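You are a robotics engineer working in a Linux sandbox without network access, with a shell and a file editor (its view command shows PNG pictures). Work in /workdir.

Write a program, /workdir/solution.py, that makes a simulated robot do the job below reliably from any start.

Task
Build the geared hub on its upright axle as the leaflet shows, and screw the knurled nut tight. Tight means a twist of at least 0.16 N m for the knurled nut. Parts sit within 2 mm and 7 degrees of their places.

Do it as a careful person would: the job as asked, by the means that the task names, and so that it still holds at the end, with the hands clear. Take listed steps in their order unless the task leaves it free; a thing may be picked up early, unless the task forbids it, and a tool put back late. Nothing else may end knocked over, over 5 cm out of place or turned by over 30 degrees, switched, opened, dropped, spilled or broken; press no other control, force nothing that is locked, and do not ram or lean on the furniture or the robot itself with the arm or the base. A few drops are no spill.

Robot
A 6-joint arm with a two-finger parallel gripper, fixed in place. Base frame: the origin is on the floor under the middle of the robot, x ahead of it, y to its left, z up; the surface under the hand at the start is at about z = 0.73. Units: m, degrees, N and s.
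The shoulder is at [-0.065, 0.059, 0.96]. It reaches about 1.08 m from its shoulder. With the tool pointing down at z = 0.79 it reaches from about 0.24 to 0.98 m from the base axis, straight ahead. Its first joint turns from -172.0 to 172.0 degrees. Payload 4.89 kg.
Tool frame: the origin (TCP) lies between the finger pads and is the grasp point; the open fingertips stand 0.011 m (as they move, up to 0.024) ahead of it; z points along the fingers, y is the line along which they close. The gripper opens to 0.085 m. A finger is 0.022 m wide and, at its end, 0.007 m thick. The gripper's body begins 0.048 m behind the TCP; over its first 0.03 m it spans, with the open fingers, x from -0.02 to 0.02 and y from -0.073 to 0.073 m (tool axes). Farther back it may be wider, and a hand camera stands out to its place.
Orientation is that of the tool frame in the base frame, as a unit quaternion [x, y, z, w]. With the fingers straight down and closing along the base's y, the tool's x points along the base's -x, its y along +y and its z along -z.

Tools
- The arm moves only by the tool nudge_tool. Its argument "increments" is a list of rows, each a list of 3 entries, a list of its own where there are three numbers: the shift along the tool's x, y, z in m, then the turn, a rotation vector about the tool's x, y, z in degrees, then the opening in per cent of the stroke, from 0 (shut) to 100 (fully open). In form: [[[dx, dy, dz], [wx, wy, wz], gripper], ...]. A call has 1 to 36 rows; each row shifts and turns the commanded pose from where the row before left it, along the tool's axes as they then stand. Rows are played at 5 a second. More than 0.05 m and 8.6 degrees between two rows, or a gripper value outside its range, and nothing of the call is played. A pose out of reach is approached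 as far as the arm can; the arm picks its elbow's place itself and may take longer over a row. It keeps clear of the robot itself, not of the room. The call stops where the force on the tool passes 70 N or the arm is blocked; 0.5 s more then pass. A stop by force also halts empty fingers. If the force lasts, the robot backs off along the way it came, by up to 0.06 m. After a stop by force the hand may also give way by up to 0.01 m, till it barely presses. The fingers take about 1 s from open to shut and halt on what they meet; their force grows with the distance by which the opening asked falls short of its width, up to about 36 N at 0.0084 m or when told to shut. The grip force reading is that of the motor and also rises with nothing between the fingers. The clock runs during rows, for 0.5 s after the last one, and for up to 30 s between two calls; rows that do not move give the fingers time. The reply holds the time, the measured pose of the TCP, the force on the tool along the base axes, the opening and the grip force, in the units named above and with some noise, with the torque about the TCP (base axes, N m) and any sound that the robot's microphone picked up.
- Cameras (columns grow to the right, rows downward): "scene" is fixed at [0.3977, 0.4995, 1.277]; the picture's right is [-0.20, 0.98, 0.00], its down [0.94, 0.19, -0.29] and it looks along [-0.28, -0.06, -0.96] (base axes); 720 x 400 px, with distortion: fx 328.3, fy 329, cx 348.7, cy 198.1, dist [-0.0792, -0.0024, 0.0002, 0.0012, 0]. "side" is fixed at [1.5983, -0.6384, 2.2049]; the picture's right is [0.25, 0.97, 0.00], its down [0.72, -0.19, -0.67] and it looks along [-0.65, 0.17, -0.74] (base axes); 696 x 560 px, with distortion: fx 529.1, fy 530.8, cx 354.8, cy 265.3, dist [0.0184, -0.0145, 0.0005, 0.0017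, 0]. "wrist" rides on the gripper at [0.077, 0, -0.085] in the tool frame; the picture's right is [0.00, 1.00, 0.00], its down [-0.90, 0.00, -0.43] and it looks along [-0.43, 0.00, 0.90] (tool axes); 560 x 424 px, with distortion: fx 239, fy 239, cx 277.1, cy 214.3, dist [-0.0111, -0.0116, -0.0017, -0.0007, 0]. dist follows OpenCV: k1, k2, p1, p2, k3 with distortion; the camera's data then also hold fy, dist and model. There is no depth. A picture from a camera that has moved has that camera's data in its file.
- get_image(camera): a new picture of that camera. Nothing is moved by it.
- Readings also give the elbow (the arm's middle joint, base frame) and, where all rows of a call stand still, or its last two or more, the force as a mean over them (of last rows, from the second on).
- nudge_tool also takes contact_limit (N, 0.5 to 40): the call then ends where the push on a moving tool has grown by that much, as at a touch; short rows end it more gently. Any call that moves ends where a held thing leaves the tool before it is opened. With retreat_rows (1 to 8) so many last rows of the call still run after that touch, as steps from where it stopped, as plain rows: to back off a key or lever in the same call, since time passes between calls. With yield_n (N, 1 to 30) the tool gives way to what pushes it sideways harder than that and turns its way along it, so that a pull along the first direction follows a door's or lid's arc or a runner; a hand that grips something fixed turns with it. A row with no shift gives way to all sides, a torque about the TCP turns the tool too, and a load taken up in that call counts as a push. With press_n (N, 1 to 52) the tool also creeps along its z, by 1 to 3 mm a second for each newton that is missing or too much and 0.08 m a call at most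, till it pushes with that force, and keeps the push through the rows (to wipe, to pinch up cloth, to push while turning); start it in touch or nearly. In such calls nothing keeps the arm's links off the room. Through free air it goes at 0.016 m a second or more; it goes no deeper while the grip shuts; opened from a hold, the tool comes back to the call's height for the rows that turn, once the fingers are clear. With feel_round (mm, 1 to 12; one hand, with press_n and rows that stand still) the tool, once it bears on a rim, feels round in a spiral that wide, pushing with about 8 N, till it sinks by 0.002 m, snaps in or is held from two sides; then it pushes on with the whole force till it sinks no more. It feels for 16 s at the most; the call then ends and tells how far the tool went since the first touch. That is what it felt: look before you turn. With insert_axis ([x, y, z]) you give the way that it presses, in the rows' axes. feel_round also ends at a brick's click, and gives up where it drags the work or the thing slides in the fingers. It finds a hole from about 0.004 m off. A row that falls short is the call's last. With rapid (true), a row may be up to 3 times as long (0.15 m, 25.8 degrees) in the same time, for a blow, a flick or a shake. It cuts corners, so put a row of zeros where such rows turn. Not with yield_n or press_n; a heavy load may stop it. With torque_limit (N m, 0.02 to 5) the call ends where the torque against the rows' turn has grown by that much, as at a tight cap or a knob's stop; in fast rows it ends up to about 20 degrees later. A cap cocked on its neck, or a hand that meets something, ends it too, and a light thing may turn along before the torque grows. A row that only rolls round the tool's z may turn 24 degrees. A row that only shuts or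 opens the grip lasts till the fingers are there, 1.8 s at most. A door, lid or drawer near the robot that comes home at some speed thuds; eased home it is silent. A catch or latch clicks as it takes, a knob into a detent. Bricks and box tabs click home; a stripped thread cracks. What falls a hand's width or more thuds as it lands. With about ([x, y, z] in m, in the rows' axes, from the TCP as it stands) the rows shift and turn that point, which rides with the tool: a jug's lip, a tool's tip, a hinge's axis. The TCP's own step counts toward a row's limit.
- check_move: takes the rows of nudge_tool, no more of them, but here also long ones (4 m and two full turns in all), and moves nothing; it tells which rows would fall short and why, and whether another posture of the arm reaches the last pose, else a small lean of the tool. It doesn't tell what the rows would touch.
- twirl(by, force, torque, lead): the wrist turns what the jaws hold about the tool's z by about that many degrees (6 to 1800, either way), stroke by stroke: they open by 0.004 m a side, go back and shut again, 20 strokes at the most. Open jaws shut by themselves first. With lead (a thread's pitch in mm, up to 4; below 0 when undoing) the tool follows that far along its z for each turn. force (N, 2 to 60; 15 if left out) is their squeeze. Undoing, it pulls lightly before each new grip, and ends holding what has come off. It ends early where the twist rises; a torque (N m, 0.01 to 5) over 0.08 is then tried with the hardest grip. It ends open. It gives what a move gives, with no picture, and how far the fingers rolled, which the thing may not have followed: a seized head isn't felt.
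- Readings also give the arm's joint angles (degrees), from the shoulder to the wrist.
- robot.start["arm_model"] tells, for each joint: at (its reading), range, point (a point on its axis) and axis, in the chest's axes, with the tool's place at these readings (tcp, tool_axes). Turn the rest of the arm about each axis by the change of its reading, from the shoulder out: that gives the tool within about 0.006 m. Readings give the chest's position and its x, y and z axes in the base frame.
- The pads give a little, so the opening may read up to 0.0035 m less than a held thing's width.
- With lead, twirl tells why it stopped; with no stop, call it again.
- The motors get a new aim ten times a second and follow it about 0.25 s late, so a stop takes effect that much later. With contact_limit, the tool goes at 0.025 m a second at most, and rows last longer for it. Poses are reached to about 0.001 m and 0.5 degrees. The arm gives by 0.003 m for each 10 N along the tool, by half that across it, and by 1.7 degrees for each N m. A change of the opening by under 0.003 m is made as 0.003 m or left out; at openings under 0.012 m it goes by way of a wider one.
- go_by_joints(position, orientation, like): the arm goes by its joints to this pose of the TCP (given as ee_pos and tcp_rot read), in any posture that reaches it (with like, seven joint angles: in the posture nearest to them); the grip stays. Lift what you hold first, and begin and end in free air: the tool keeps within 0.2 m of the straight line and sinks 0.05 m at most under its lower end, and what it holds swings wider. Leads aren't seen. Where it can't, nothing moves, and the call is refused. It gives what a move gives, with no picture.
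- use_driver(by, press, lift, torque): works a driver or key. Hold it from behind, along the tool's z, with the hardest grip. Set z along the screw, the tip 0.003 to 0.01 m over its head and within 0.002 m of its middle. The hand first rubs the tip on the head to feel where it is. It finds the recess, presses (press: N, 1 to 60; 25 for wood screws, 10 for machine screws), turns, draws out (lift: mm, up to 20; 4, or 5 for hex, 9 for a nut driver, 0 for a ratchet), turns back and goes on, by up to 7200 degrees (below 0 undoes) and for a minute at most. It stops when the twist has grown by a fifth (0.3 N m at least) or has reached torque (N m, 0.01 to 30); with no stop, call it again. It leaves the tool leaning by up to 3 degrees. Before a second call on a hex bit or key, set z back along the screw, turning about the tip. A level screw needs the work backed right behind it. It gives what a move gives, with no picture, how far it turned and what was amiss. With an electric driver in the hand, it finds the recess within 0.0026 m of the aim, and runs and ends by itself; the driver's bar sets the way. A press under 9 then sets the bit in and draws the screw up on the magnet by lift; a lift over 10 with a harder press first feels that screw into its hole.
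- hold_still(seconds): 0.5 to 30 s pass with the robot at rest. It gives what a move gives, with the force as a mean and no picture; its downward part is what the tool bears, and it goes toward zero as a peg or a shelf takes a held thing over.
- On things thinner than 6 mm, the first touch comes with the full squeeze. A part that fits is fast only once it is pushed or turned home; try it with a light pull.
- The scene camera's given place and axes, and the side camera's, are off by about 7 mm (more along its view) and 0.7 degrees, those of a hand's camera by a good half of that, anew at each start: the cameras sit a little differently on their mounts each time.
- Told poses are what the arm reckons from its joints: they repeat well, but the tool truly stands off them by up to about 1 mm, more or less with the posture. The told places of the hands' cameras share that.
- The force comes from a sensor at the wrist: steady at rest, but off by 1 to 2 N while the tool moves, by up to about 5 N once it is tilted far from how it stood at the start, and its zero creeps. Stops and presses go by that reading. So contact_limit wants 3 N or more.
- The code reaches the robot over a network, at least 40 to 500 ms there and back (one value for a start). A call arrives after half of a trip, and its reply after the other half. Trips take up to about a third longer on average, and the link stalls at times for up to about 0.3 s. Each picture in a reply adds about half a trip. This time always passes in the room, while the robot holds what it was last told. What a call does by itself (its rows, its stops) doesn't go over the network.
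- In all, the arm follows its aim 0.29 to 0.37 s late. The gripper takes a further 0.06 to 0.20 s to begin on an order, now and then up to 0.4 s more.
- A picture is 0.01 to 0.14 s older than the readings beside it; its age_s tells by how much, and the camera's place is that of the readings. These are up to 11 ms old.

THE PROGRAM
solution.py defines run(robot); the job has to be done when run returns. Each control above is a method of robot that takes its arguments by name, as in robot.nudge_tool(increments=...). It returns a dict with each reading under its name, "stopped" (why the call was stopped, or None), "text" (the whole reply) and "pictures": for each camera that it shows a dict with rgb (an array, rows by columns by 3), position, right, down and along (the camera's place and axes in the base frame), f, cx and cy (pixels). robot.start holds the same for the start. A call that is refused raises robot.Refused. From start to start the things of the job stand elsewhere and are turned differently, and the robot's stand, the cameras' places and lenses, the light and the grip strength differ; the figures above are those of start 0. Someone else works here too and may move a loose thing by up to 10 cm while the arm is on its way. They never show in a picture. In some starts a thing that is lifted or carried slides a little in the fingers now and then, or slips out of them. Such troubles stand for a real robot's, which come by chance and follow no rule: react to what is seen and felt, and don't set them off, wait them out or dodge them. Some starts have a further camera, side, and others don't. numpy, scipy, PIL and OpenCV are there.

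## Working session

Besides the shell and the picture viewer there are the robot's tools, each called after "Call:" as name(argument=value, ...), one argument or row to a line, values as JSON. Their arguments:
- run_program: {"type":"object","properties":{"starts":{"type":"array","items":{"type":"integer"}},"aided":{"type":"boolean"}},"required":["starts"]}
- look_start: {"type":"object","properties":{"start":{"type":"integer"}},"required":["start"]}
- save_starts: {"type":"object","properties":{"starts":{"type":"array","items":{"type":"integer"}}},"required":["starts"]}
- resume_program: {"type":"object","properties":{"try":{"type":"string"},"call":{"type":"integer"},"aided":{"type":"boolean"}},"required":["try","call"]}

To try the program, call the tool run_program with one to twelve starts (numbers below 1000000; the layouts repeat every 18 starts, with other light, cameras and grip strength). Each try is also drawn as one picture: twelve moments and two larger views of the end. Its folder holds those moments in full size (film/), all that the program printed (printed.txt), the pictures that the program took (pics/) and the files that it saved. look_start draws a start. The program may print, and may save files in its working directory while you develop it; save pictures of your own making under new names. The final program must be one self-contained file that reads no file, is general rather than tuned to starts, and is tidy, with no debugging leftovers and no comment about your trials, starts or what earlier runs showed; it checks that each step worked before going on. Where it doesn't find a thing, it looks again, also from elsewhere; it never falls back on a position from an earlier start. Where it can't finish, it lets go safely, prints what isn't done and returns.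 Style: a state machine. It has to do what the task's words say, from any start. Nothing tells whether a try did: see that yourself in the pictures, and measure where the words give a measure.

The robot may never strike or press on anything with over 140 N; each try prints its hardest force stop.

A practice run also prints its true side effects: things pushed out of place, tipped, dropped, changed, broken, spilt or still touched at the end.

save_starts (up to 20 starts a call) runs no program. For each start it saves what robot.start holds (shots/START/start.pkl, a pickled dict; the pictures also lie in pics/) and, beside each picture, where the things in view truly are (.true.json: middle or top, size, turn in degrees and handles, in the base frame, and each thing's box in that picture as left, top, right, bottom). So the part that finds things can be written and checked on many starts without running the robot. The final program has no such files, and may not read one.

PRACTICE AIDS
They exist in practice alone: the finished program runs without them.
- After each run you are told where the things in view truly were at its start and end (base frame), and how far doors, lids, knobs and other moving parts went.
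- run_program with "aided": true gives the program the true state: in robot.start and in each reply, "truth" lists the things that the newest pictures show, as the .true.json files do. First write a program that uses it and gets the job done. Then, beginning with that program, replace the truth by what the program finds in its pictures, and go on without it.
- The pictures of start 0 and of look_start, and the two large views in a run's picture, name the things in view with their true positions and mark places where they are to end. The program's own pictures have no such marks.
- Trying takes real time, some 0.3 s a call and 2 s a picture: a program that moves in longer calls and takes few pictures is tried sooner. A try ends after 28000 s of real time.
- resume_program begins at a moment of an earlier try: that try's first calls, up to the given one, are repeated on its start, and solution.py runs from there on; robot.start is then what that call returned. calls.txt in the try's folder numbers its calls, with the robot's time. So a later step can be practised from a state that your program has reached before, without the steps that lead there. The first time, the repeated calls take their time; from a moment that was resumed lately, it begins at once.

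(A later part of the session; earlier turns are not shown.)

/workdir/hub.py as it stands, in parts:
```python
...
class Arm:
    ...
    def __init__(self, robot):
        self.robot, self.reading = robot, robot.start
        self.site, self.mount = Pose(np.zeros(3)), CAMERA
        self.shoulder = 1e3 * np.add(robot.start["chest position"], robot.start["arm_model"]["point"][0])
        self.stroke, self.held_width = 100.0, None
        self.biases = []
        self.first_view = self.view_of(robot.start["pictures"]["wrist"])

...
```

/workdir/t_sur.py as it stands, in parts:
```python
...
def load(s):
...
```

View /workdir/t.png

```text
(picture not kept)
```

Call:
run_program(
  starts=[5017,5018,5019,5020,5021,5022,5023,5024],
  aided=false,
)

```text
start 5017: the program ran to its end; ended at 1309 s after 784 calls; force stops 0; side effects: none; picture: runs/042_start5017/film.png
truly, at the start (base frame, m): red bearing middle [0.332, 0.368, 0.753], turned -45.0 degrees; planet cage middle [0.392, 0.527, 0.749], turned -46.0 degrees; planet pin middle [0.506, 0.18, 0.754], turned -45.0 degrees; planet gear middle [0.636, 0.212, 0.747], turned 59.0 degrees; planet gear middle [0.733, 0.294, 0.747], turned -84.0 degrees; planet gear middle [0.636, 0.397, 0.747], turned -131.0 degrees; planet gear middle [0.753, 0.196, 0.747], turned 70.0 degrees; cage plate middle [0.396, 0.431, 0.753], turned -45.0 degrees; gear ring middle [0.36, 0.637, 0.754], turned -78.0 degrees; cross clutch middle [0.463, 0.499, 0.753], turned -45.0 degrees; hub shell middle [0.229, 0.605, 0.769], turned -105.0 degrees; blue bearing middle [0.572, 0.438, 0.746], turned -19.0 degrees; dust cover middle [0.668, 0.237, 0.753], turned -45.0 degrees; axle sleeve middle [0.808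, 0.187, 0.746], turned -5.0 degrees; knurled nut middle [0.787, 0.264, 0.747], turned 25.0 degrees
truly, at the end (base frame, m): red bearing middle [0.506, 0.357, 0.771], turned -45.0 degrees; planet cage middle [0.506, 0.357, 0.782], turned -44.0 degrees; cage plate middle [0.506, 0.357, 0.802], turned -45.0 degrees; gear ring middle [0.506, 0.357, 0.791], turned -76.0 degrees; cross clutch middle [0.506, 0.357, 0.809], turned -45.0 degrees; hub shell middle [0.506, 0.357, 0.799], turned -97.0 degrees; blue bearing middle [0.506, 0.357, 0.826], turned -6.0 degrees; dust cover middle [0.506, 0.357, 0.832], turned -54.0 degrees; axle sleeve middle [0.506, 0.357, 0.84], turned -54.0 degrees; knurled nut middle [0.506, 0.357, 0.849], turned 44.0 degrees; hub axle middle [0.506, 0.357, 0.799], turned -45.0 degrees; hub gear parts board middle [0.492, 0.343, 0.741], turned -45.0 degrees; hub gear leaflet middle [0.656, 0.579, 0.863], turned -44.0 degrees
The red bearing is in place.
The planet cage is in place.
The planet pin is in place.
The planet pin is in place.
The planet pin is in place.
The planet pin is in place.
The planet gear is in place.
The planet gear is in place.
The planet gear is in place.
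The planet gear is in place.
The cage plate is in place.
The gear ring is in place.
The cross clutch slipped out of the fingers.
The cross clutch is in place.
The hub shell is in place.
The blue bearing is in place.
The dust cover is in place.
The axle sleeve is in place.
The knurled nut is in place.
The hub is built and its nut is tight.

start 5018: the program ran to its end; ended at 1376 s after 731 calls; force stops 0; side effects: none; picture: runs/042_start5018/film.png
truly, at the start (base frame, m): red bearing middle [0.125, 0.595, 0.753], turned 0.0 degrees; planet cage middle [0.055, 0.578, 0.749], turned 41.0 degrees; planet gear middle [0.203, 0.797, 0.747], turned -168.0 degrees; planet gear middle [0.46, 0.557, 0.747], turned -74.0 degrees; planet gear middle [0.595, 0.57, 0.747], turned -5.0 degrees; cage plate middle [0.125, 0.685, 0.753], turned 0.0 degrees; gear ring middle [0.252, 0.576, 0.754], turned 110.0 degrees; cross clutch middle [0.125, 0.78, 0.753], turned 0.0 degrees; hub shell middle [0.005, 0.674, 0.769], turned 171.0 degrees; blue bearing middle [0.052, 0.805, 0.746], turned -18.0 degrees; dust cover middle [0.455, 0.74, 0.753], turned 0.0 degrees; axle sleeve middle [0.58, 0.675, 0.746], turned 33.0 degrees; knurled nut middle [0.396, 0.719, 0.747], turned 113.0 degrees; blue nipple driver middle [-0.24, 0.708, 0.796], turned 0.0 degrees; rim plug middle [-0.226, 0.567, 0.752], turned 0.0 degrees; rim plug middle [-0.226, 0.603, 0.752], turned 0.0 degrees
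truly, at the end (base frame, m): red bearing middle [0.256, 0.71, 0.771], turned 0.0 degrees; planet cage middle [0.256, 0.71, 0.782], turned 89.0 degrees; cage plate middle [0.255, 0.71, 0.802], turned 0.0 degrees; gear ring middle [0.255, 0.71, 0.791], turned 112.0 degrees; cross clutch middle [0.255, 0.71, 0.809], turned 0.0 degrees; hub shell middle [0.256, 0.71, 0.799], turned 180.0 degrees; blue bearing middle [0.256, 0.71, 0.826], turned -20.0 degrees; dust cover middle [0.255, 0.71, 0.832], turned -6.0 degrees; axle sleeve middle [0.255, 0.71, 0.84], turned -21.0 degrees; knurled nut middle [0.255, 0.71, 0.849], turned 132.0 degrees; hub axle middle [0.255, 0.71, 0.799], turned 0.0 degrees; hub gear parts board middle [0.255, 0.69, 0.741], turned 0.0 degrees; hub gear leaflet middle [0.293, 0.987, 0.863], turned 0.0 degrees
The red bearing is in place.
The planet cage is in place.
The planet pin is in place.
The planet pin is in place.
The planet pin is in place.
The planet pin is in place.
The planet gear is in place.
The planet gear is in place.
The planet gear is in place.
The planet gear is in place.
The cage plate is in place.
The gear ring is in place.
The cross clutch is in place.
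The hub shell is in place.
The blue bearing is in place.
The dust cover is in place.
The axle sleeve is in place.
The knurled nut is in place.
The hub is built and its nut is tight.

start 5019: the program ran to its end; ended at 1714 s after 851 calls; force stops 0; side effects: none; picture: runs/042_start5019/film.png
truly, at the start (base frame, m): red bearing middle [0.125, 0.595, 0.753], turned 0.0 degrees; planet cage middle [-0.057, 0.648, 0.749], turned 139.0 degrees; planet gear middle [0.399, 0.521, 0.735], turned -36.0 degrees; planet gear middle [0.435, 0.51, 0.735], turned 77.0 degrees; planet gear middle [0.327, 0.546, 0.747], turned 117.0 degrees; planet gear middle [0.637, 0.651, 0.747], turned 143.0 degrees; cage plate middle [0.125, 0.685, 0.753], turned 0.0 degrees; gear ring middle [0.053, 0.556, 0.754], turned -51.0 degrees; cross clutch middle [0.125, 0.78, 0.753], turned 0.0 degrees; hub shell middle [-0.143, 0.795, 0.769], turned 15.0 degrees; blue bearing middle [0.439, 0.647, 0.746], turned -74.0 degrees; dust cover middle [0.455, 0.74, 0.753], turned 0.0 degrees; axle sleeve middle [0.623, 0.732, 0.746], turned -90.0 degrees; knurled nut middle [0.36, 0.671, 0.747], turned 156.0 degrees; hub gear parts board middle [0.255, 0.69, 0.741], turned 0.0 degrees; hub axle middle [0.255, 0.71, 0.799], turned 0.0 degrees
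truly, at the end (base frame, m): red bearing middle [0.255, 0.71, 0.771], turned 0.0 degrees; planet cage middle [0.255, 0.71, 0.782], turned 88.0 degrees; planet gear middle [0.255, 0.694, 0.794], turned -37.0 degrees; planet gear middle [0.271, 0.71, 0.794], turned 167.0 degrees; planet gear middle [0.256, 0.726, 0.794], turned -58.0 degrees; planet gear middle [0.239, 0.71, 0.794], turned 31.0 degrees; cage plate middle [0.255, 0.71, 0.802], turned -2.0 degrees; gear ring middle [0.255, 0.709, 0.791], turned -46.0 degrees; cross clutch middle [0.255, 0.71, 0.809], turned -1.0 degrees; hub shell middle [0.255, 0.71, 0.799], turned 24.0 degrees; blue bearing middle [0.255, 0.71, 0.826], turned -77.0 degrees; dust cover middle [0.255, 0.71, 0.832], turned -10.0 degrees; axle sleeve middle [0.255, 0.71, 0.84], turned -160.0 degrees; knurled nut middle [0.255, 0.71, 0.849], turned 117.0 degrees; hub axle middle [0.255, 0.71, 0.799], turned 0.0 degrees; hub gear parts board middle [0.255, 0.69, 0.741], turned 0.0 degrees
The red bearing is in place.
The planet cage is in place.
The planet pin is in place.
The planet pin is in place.
The planet pin is in place.
The planet pin is in place.
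The planet gear is in place.
The planet gear is in place.
The planet gear is in place.
The planet gear slipped out of the fingers.
The planet gear is in place.
The cage plate is in place.
The gear ring is in place.
The cross clutch is in place.
The hub shell is in place.
The blue bearing is in place.
The dust cover is in place.
The axle sleeve is in place.
The knurled nut is in place.
The hub is built and its nut is tight.

start 5020: the program ran to its end; ended at 1258 s after 780 calls; force stops 0; side effects: none; picture: runs/042_start5020/film.png
truly, at the start (base frame, m): red bearing middle [0.438, 0.474, 0.753], turned -45.0 degrees; planet cage middle [0.487, 0.721, 0.749], turned 88.0 degrees; planet pin middle [0.612, 0.286, 0.754], turned -45.0 degrees; planet gear middle [0.442, 0.527, 0.747], turned -58.0 degrees; planet pin middle [0.647, 0.251, 0.754], turned -45.0 degrees; planet gear middle [0.732, 0.48, 0.747], turned 138.0 degrees; planet pin middle [0.682, 0.216, 0.754], turned -45.0 degrees; planet gear middle [0.723, 0.521, 0.747], turned 165.0 degrees; cage plate middle [0.502, 0.537, 0.753], turned -45.0 degrees; gear ring middle [0.289, 0.622, 0.754], turned 104.0 degrees; cross clutch middle [0.569, 0.605, 0.753], turned -45.0 degrees; hub shell middle [0.329, 0.723, 0.769], turned -62.0 degrees; blue bearing middle [0.769, 0.432, 0.746], turned -39.0 degrees; dust cover middle [0.774, 0.343, 0.753], turned -45.0 degrees; knurled nut middle [0.811, 0.384, 0.747], turned 64.0 degrees
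truly, at the end (base frame, m): red bearing middle [0.612, 0.463, 0.771], turned -46.0 degrees; planet cage middle [0.612, 0.463, 0.782], turned 135.0 degrees; planet gear middle [0.623, 0.474, 0.794], turned 122.0 degrees; planet gear middle [0.623, 0.452, 0.794], turned -104.0 degrees; cage plate middle [0.612, 0.463, 0.802], turned -45.0 degrees; gear ring middle [0.611, 0.463, 0.791], turned 105.0 degrees; cross clutch middle [0.612, 0.463, 0.809], turned -46.0 degrees; hub shell middle [0.612, 0.463, 0.799], turned -46.0 degrees; blue bearing middle [0.612, 0.463, 0.826], turned -41.0 degrees; dust cover middle [0.612, 0.463, 0.832], turned -52.0 degrees; axle sleeve middle [0.611, 0.464, 0.84], turned -11.0 degrees; knurled nut middle [0.612, 0.463, 0.849], turned 79.0 degrees; hub axle middle [0.612, 0.463, 0.799], turned -45.0 degrees; hub gear parts board middle [0.598, 0.449, 0.741], turned -45.0 degrees; hub gear leaflet middle [0.755, 0.713, 0.863], turned -46.0 degrees
The red bearing is in place.
The planet cage is in place.
The planet pin is in place.
The planet pin is in place.
The planet pin is in place.
The planet pin is in place.
The planet gear is in place.
The planet gear is in place.
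The planet gear is in place.
The planet gear is in place.
The cage plate is in place.
The gear ring is in place.
The cross clutch is in place.
The hub shell is in place.
The blue bearing is in place.
The dust cover is in place.
The axle sleeve is in place.
The knurled nut is in place.
The hub is built and its nut is tight.

start 5021: the program ran to its end; ended at 1643 s after 847 calls; force stops 0; side effects: none; picture: runs/042_start5021/film.png
truly, at the start (base frame, m): red bearing middle [0.175, 0.595, 0.753], turned 0.0 degrees; planet cage middle [0.035, 0.854, 0.746], turned 19.0 degrees; planet pin middle [0.43, 0.585, 0.754], turned 0.0 degrees; planet gear middle [0.53, 0.552, 0.747], turned -12.0 degrees; planet pin middle [0.48, 0.585, 0.754], turned 0.0 degrees; planet gear middle [0.614, 0.54, 0.747], turned -46.0 degrees; planet pin middle [0.53, 0.585, 0.754], turned 0.0 degrees; planet gear middle [0.358, 0.835, 0.747], turned 56.0 degrees; planet pin middle [0.58, 0.585, 0.754], turned 0.0 degrees; planet gear middle [0.565, 0.685, 0.747], turned 167.0 degrees; cage plate middle [0.175, 0.685, 0.753], turned 0.0 degrees; gear ring middle [0.241, 0.819, 0.754], turned -6.0 degrees; cross clutch middle [0.175, 0.78, 0.753], turned 0.0 degrees; hub shell middle [-0.067, 0.769, 0.769], turned 159.0 degrees; blue bearing middle [0.402, 0.53, 0.742], turned -10.0 degrees; dust cover middle [0.505, 0.74, 0.753], turned 0.0 degrees
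truly, at the end (base frame, m): red bearing middle [0.305, 0.71, 0.771], turned -1.0 degrees; planet cage middle [0.305, 0.71, 0.782], turned 1.0 degrees; cage plate middle [0.305, 0.71, 0.802], turned 2.0 degrees; gear ring middle [0.305, 0.711, 0.791], turned -1.0 degrees; cross clutch middle [0.305, 0.71, 0.809], turned -1.0 degrees; hub shell middle [0.305, 0.71, 0.799], turned 151.0 degrees; blue bearing middle [0.305, 0.71, 0.826], turned -14.0 degrees; dust cover middle [0.305, 0.71, 0.832], turned -8.0 degrees; axle sleeve middle [0.305, 0.71, 0.84], turned 98.0 degrees; knurled nut middle [0.305, 0.71, 0.849], turned -65.0 degrees; hub axle middle [0.305, 0.71, 0.799], turned 0.0 degrees; hub gear parts board middle [0.305, 0.69, 0.741], turned 0.0 degrees; hub gear leaflet middle [0.305, 0.96, 0.863], turned 0.0 degrees
The red bearing is in place.
The planet cage is in place.
The planet pin is in place.
The planet pin is in place.
The planet pin slipped out of the fingers.
The planet pin is in place.
The planet pin is in place.
The planet gear is in place.
The planet gear is in place.
The planet gear is in place.
The planet gear is in place.
The cage plate is in place.
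The gear ring is in place.
The cross clutch is in place.
The hub shell is in place.
The blue bearing is in place.
The dust cover is in place.
The axle sleeve is in place.
The knurled nut is in place.
The hub is built and its nut is tight.

start 5022: the program ran to its end; ended at 1385 s after 781 calls; force stops 0; side effects: none; picture: runs/042_start5022/film.png
truly, at the start (base frame, m): red bearing middle [0.075, 0.495, 0.753], turned 0.0 degrees; planet cage middle [-0.029, 0.43, 0.747], turned -112.0 degrees; planet gear middle [0.181, 0.487, 0.747], turned -161.0 degrees; planet gear middle [0.234, 0.454, 0.747], turned -157.0 degrees; planet gear middle [0.481, 0.426, 0.738], turned -26.0 degrees; planet gear middle [0.515, 0.722, 0.747], turned -18.0 degrees; cage plate middle [0.075, 0.585, 0.753], turned 0.0 degrees; gear ring middle [-0.063, 0.744, 0.754], turned 24.0 degrees; cross clutch middle [0.075, 0.68, 0.753], turned 0.0 degrees; hub shell middle [-0.139, 0.551, 0.769], turned -153.0 degrees; blue bearing middle [0.526, 0.465, 0.746], turned -57.0 degrees; dust cover middle [0.405, 0.64, 0.753], turned 0.0 degrees; axle sleeve middle [0.518, 0.506, 0.746], turned -89.0 degrees; knurled nut middle [0.398, 0.576, 0.747], turned 168.0 degrees; hub axle middle [0.205, 0.61, 0.799], turned 0.0 degrees; hub gear parts board middle [0.205, 0.59, 0.741], turned 0.0 degrees
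truly, at the end (base frame, m): red bearing middle [0.205, 0.61, 0.771], turned 0.0 degrees; planet cage middle [0.206, 0.61, 0.782], turned -90.0 degrees; planet gear middle [0.221, 0.609, 0.794], turned -79.0 degrees; cage plate middle [0.206, 0.61, 0.802], turned -1.0 degrees; gear ring middle [0.205, 0.61, 0.791], turned 29.0 degrees; cross clutch middle [0.205, 0.61, 0.809], turned -1.0 degrees; hub shell middle [0.205, 0.61, 0.799], turned -157.0 degrees; blue bearing middle [0.206, 0.61, 0.826], turned -60.0 degrees; dust cover middle [0.206, 0.61, 0.833], turned -7.0 degrees; axle sleeve middle [0.205, 0.61, 0.84], turned -127.0 degrees; knurled nut middle [0.205, 0.61, 0.849], turned -173.0 degrees; hub axle middle [0.205, 0.61, 0.799], turned 0.0 degrees; hub gear parts board middle [0.205, 0.59, 0.741], turned 0.0 degrees; hub gear leaflet middle [0.219, 0.893, 0.863], turned -8.0 degrees
The red bearing is in place.
The planet cage is in place.
The planet pin is in place.
The planet pin is in place.
The planet pin is in place.
The planet pin is in place.
The planet gear is in place.
The planet gear is in place.
The planet gear is in place.
The planet gear is in place.
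The cage plate is in place.
The gear ring is in place.
The cross clutch is in place.
The hub shell is in place.
The blue bearing is in place.
The dust cover is in place.
The axle sleeve is in place.
The knurled nut is in place.
The hub is built and its nut is tight.

start 5023: the program ran to its end; ended at 1601 s after 1002 calls; force stops 0; side effects: none; picture: runs/042_start5023/film.png
truly, at the start (base frame, m): red bearing middle [0.175, 0.695, 0.753], turned 0.0 degrees; planet cage middle [0.337, 0.681, 0.749], turned 99.0 degrees; planet gear middle [0.636, 0.622, 0.735], turned -176.0 degrees; planet gear middle [0.426, 0.811, 0.747], turned 166.0 degrees; planet gear middle [0.555, 0.66, 0.747], turned -26.0 degrees; planet gear middle [0.674, 0.686, 0.747], turned -31.0 degrees; cage plate middle [0.175, 0.785, 0.753], turned 0.0 degrees; gear ring middle [0.061, 0.7, 0.754], turned 117.0 degrees; cross clutch middle [0.175, 0.88, 0.753], turned 0.0 degrees; hub shell middle [0.038, 0.882, 0.769], turned -78.0 degrees; blue bearing middle [0.25, 0.899, 0.746], turned -125.0 degrees; dust cover middle [0.505, 0.84, 0.753], turned 0.0 degrees; axle sleeve middle [0.605, 0.786, 0.746], turned -9.0 degrees; knurled nut middle [0.408, 0.929, 0.747], turned -57.0 degrees
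truly, at the end (base frame, m): red bearing middle [0.305, 0.81, 0.771], turned 60.0 degrees; planet cage middle [0.306, 0.81, 0.782], turned 180.0 degrees; cage plate middle [0.305, 0.809, 0.802], turned 0.0 degrees; gear ring middle [0.306, 0.81, 0.791], turned 120.0 degrees; hub shell middle [0.305, 0.81, 0.799], turned -80.0 degrees; dust cover middle [0.306, 0.81, 0.832], turned -9.0 degrees; axle sleeve middle [0.306, 0.81, 0.84], turned -100.0 degrees; knurled nut middle [0.305, 0.81, 0.849], turned -46.0 degrees; hub axle middle [0.305, 0.81, 0.799], turned 0.0 degrees; hub gear parts board middle [0.305, 0.79, 0.741], turned 0.0 degrees; hub gear leaflet middle [0.252, 1.093, 0.863], turned -2.0 degrees
The red bearing is in place.
The planet cage is in place.
The planet pin is in place.
The planet pin slipped out of the fingers.
The planet pin slipped out of the fingers.
The planet pin is in place.
The planet pin is in place.
The planet pin is in place.
The planet gear is in place.
The planet gear is in place.
The planet gear is in place.
The planet gear is in place.
The cage plate is in place.
The gear ring is in place.
The cross clutch is in place.
The hub shell is in place.
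The blue bearing is in place.
The dust cover is in place.
The axle sleeve is in place.
The knurled nut is in place.
The hub is built and its nut is tight.

start 5024: the program ran to its end; ended at 1419 s after 797 calls; force stops 0; side effects: none; picture: runs/042_start5024/film.png
truly, at the start (base frame, m): red bearing middle [0.075, 0.595, 0.753], turned 0.0 degrees; planet cage middle [0.15, 0.588, 0.749], turned 126.0 degrees; planet pin middle [0.33, 0.585, 0.754], turned 0.0 degrees; planet gear middle [0.394, 0.637, 0.747], turned 50.0 degrees; planet pin middle [0.38, 0.585, 0.754], turned 0.0 degrees; planet gear middle [0.44, 0.616, 0.747], turned -14.0 degrees; planet pin middle [0.43, 0.585, 0.754], turned 0.0 degrees; planet gear middle [0.319, 0.733, 0.747], turned 99.0 degrees; planet pin middle [0.48, 0.585, 0.754], turned 0.0 degrees; planet gear middle [0.575, 0.612, 0.747], turned 129.0 degrees; cage plate middle [0.075, 0.685, 0.753], turned 0.0 degrees; gear ring middle [-0.009, 0.655, 0.754], turned -84.0 degrees; cross clutch middle [0.075, 0.78, 0.753], turned 0.0 degrees; hub shell middle [-0.071, 0.779, 0.769], turned -4.0 degrees; blue bearing middle [0.483, 0.557, 0.746], turned -90.0 degrees; dust cover middle [0.405, 0.74, 0.753], turned 0.0 degrees
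truly, at the end (base frame, m): red bearing middle [0.205, 0.71, 0.771], turned 0.0 degrees; planet cage middle [0.205, 0.71, 0.782], turned 89.0 degrees; planet gear middle [0.205, 0.694, 0.794], turned 99.0 degrees; cage plate middle [0.206, 0.71, 0.802], turned -1.0 degrees; gear ring middle [0.205, 0.71, 0.791], turned -83.0 degrees; cross clutch middle [0.205, 0.71, 0.809], turned -1.0 degrees; hub shell middle [0.205, 0.71, 0.799], turned -1.0 degrees; blue bearing middle [0.206, 0.71, 0.826], turned -93.0 degrees; dust cover middle [0.205, 0.71, 0.832], turned -5.0 degrees; axle sleeve middle [0.205, 0.71, 0.84], turned -92.0 degrees; knurled nut middle [0.205, 0.71, 0.849], turned 77.0 degrees; hub axle middle [0.205, 0.71, 0.799], turned 0.0 degrees; hub gear parts board middle [0.205, 0.69, 0.741], turned 0.0 degrees; hub gear leaflet middle [0.159, 0.99, 0.863], turned 3.0 degrees
The red bearing is in place.
The planet cage is in place.
The planet pin is in place.
The planet pin is in place.
The planet pin is in place.
The planet pin is in place.
The planet gear is in place.
The planet gear is in place.
The planet gear is in place.
The planet gear is in place.
The cage plate is in place.
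The gear ring is in place.
The cross clutch is in place.
The hub shell is in place.
The blue bearing is in place.
The dust cover is in place.
The axle sleeve is in place.
The knurled nut slipped out of the fingers.
The knurled nut is in place.
The hub is built and its nut is tight.
```

```bash
cd /workdir && md5sum solution.py clean_v2.py && python - <<'E'
import cv2,glob,re,numpy as np
ims=[]
for run,picks in (('042_start5023',(-27,-26,-21,-20,-15,-14,-9,-8,-3,-2)),('042_start5024',(-8,-7,-3,-2,-1))):
    fs=sorted(glob.glob(f'runs/{run}/pics/*wrist*.png'),key=lambda f:int(f.split('/')[-1].split('_')[0]))
    if run.endswith('23'): picks=(-32,-31,-26,-25,-20,-19,-14,-13,-8,-7,-2)
    for i in picks:
        im=cv2.imread(fs[i]); h,w=im.shape[:2]; im=cv2.resize(im[h//2-110:h//2+110,w//2-110:w//2+110],(300,300)); cv2.putText(im,run[-4:]+' '+fs[i].split('/')[-1][:4],(3,15),0,.5,(0,0,255),1); ims.append(im)
while len(ims)%4: ims.append(0*ims[0])
cv2.imwrite('t.png',np.vstack([np.hstack(ims[i:i+4]) for i in range(0,len(ims),4)]))
E
for d in runs/041_* runs/042_*; do echo "$d twirls $(grep -c twirl $d/calls.txt) slips $(grep -c slipped $d/printed.txt) trouble $(grep -c 'Trouble\|Giving' $d/printed.txt)"; done
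```

```text
338d9844fda452c8f268859c0633daa1  solution.py
338d9844fda452c8f268859c0633daa1  clean_v2.py
runs/041_start5009 twirls 3 slips 1 trouble 0
runs/041_start5010 twirls 3 slips 0 trouble 0
runs/041_start5011 twirls 3 slips 0 trouble 0
runs/041_start5012 twirls 3 slips 1 trouble 0
runs/041_start5013 twirls 3 slips 0 trouble 0
runs/041_start5014 twirls 3 slips 1 trouble 0
runs/041_start5015 twirls 3 slips 1 trouble 0
runs/041_start5016 twirls 3 slips 0 trouble 0
runs/042_start5017 twirls 3 slips 1 trouble 0
runs/042_start5018 twirls 3 slips 0 trouble 0
runs/042_start5019 twirls 3 slips 1 trouble 0
runs/042_start5020 twirls 3 slips 0 trouble 0
runs/042_start5021 twirls 3 slips 1 trouble 0
runs/042_start5022 twirls 3 slips 0 trouble 0
runs/042_start5023 twirls 3 slips 2 trouble 0
runs/042_start5024 twirls 3 slips 1 trouble 0
```

View /workdir/t.png

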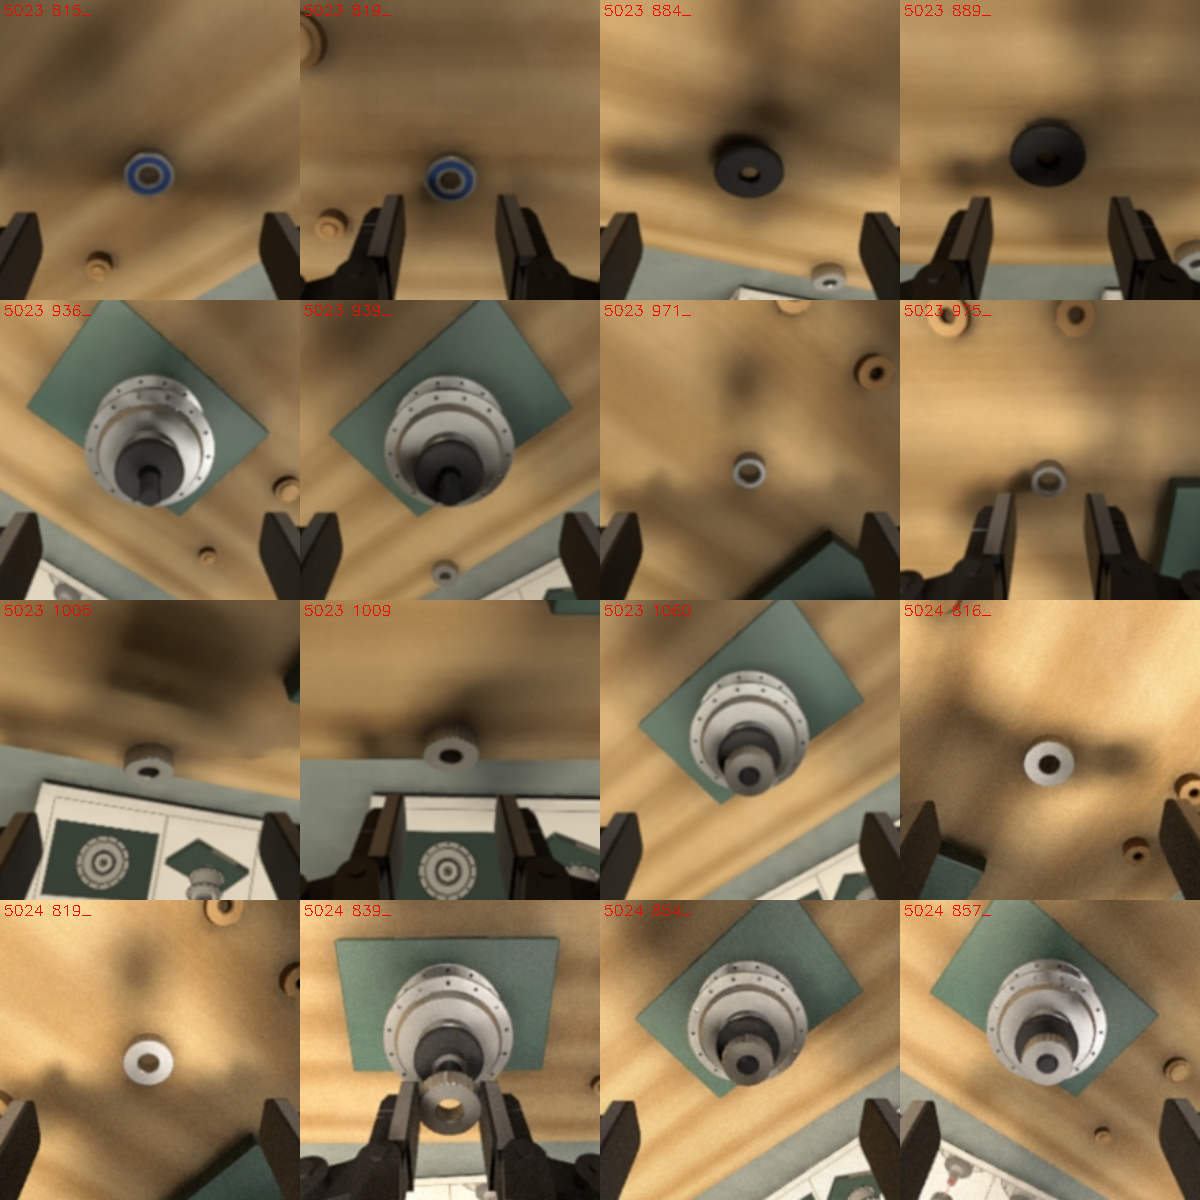

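```bash
cd /workdir && python - <<'E'
import cv2,glob,re,numpy as np
ims=[]; run='042_start5023'
fs=sorted(glob.glob(f'runs/{run}/pics/*wrist*.png'),key=lambda f:int(f.split('/')[-1].split('_')[0]))
for i in (-48,-47,-42,-41,-40,-35,-34,-29,-28,-27,-54,-53):
    im=cv2.imread(fs[i]); h,w=im.shape[:2]; im=cv2.resize(im[h//2-100:h//2+100,w//2-100:w//2+100],(300,300)); cv2.putText(im,run[-4:]+' '+fs[i].split('/')[-1][:4],(3,15),0,.5,(0,0,255),1); ims.append(im)
cv2.imwrite('t.png',np.vstack([np.hstack(ims[i:i+4]) for i in range(0,len(ims),4)]))
E
```

```text
(no output)
```

View /workdir/t.png

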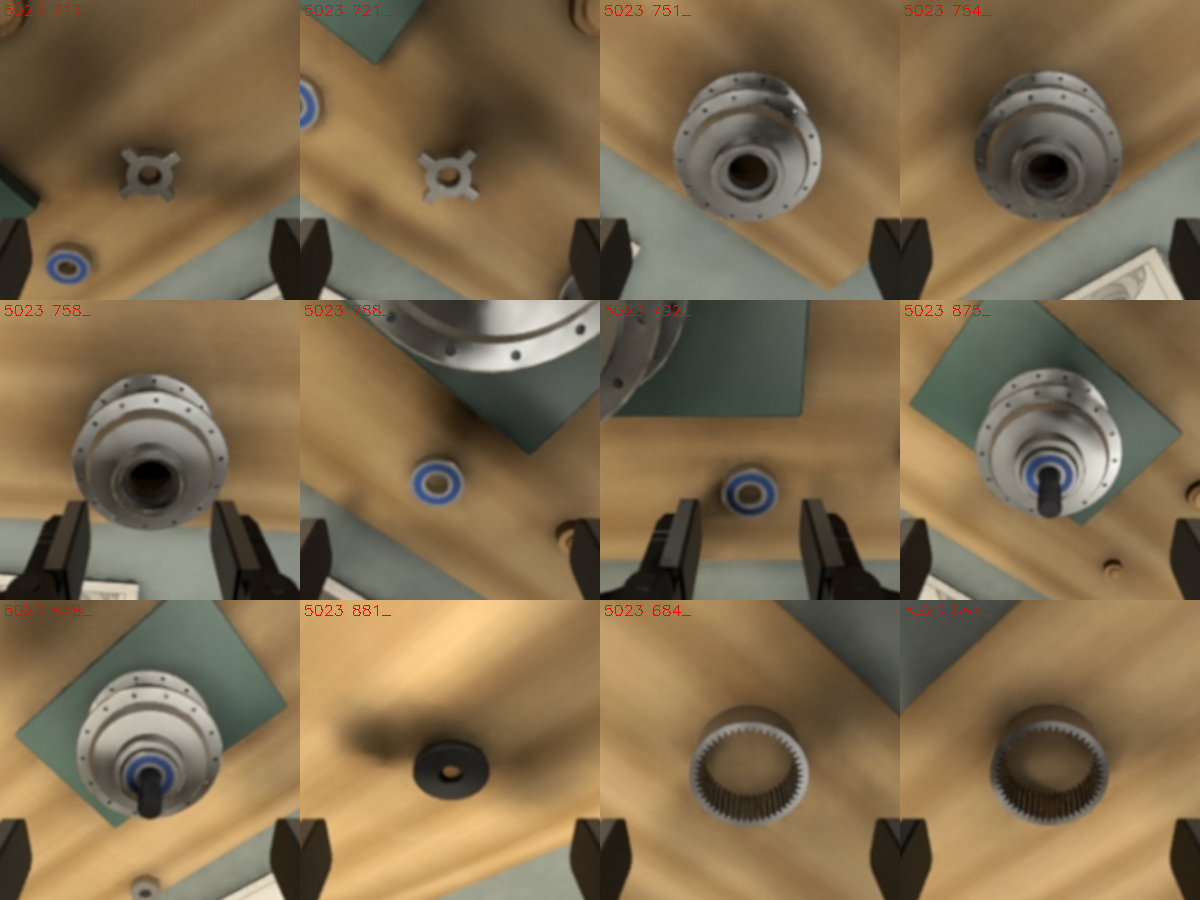

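```bash
cd /workdir && python - <<'E'
import cv2,glob,json,numpy as np
ims=[]
for d in sorted(glob.glob('runs/04[12]_*')):
    fs=sorted(glob.glob(f'{d}/pics/*wrist*.png'),key=lambda f:int(f.split('/')[-1].split('_')[0]))
    J=[json.load(open(f[:-4]+'.json')) for f in fs]
    P=np.array([j['position'] for j in J]); A=np.array([j['along'] for j in J]); D=np.array([j['down'] for j in J])
    tcp=P+0.1096*A-0.0329*D*-1
    z=P[:,2]; axle=tcp[-2:,:2].mean(0)
    ok=[i for i in range(30,len(fs)) if abs(z[i]-0.953)<0.0022 and abs(np.linalg.norm(P[i,:2]-axle)-0.077)<0.03 and A[i,2]>-0.93]
    f=fs[ok[-1]]; im=cv2.imread(f); h,w=im.shape[:2]
    im=cv2.resize(im[h//2-60:h//2+80,w//2-70:w//2+70],(300,300),interpolation=cv2.INTER_CUBIC); im=(255*(im/255.)**.8).astype('u1')
    cv2.putText(im,d[-4:]+' '+f.split('/')[-1][:3],(3,15),0,.5,(0,0,255),1); ims.append(im)
cv2.imwrite('t.png',np.vstack([np.hstack(ims[i:i+4]) for i in range(0,len(ims),4)]))
E
```

```text
(no output)
```

View /workdir/t.png

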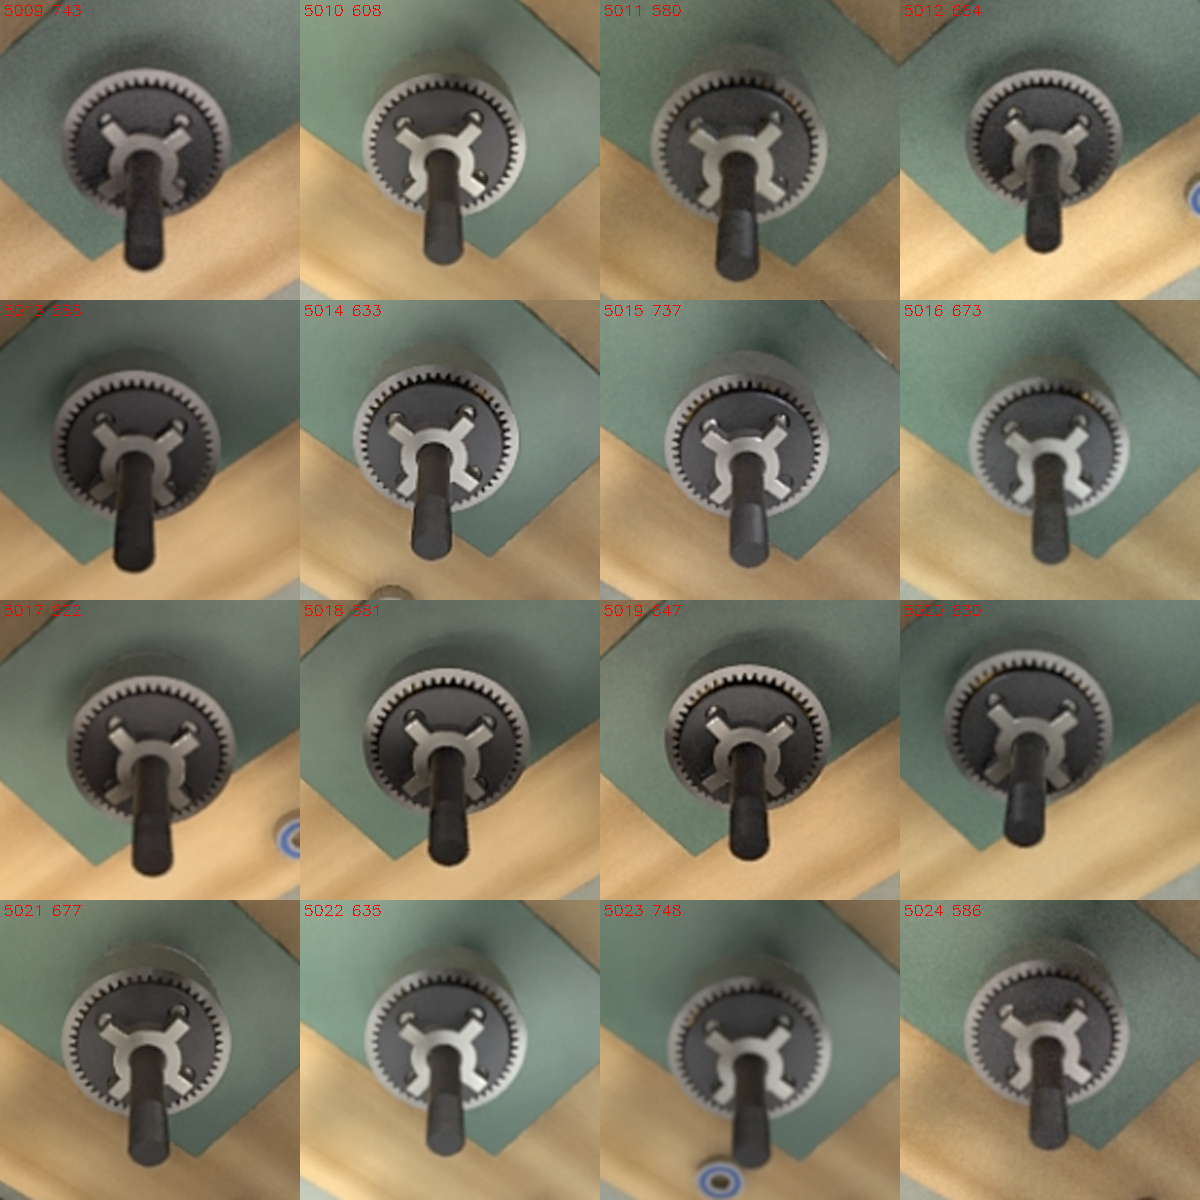

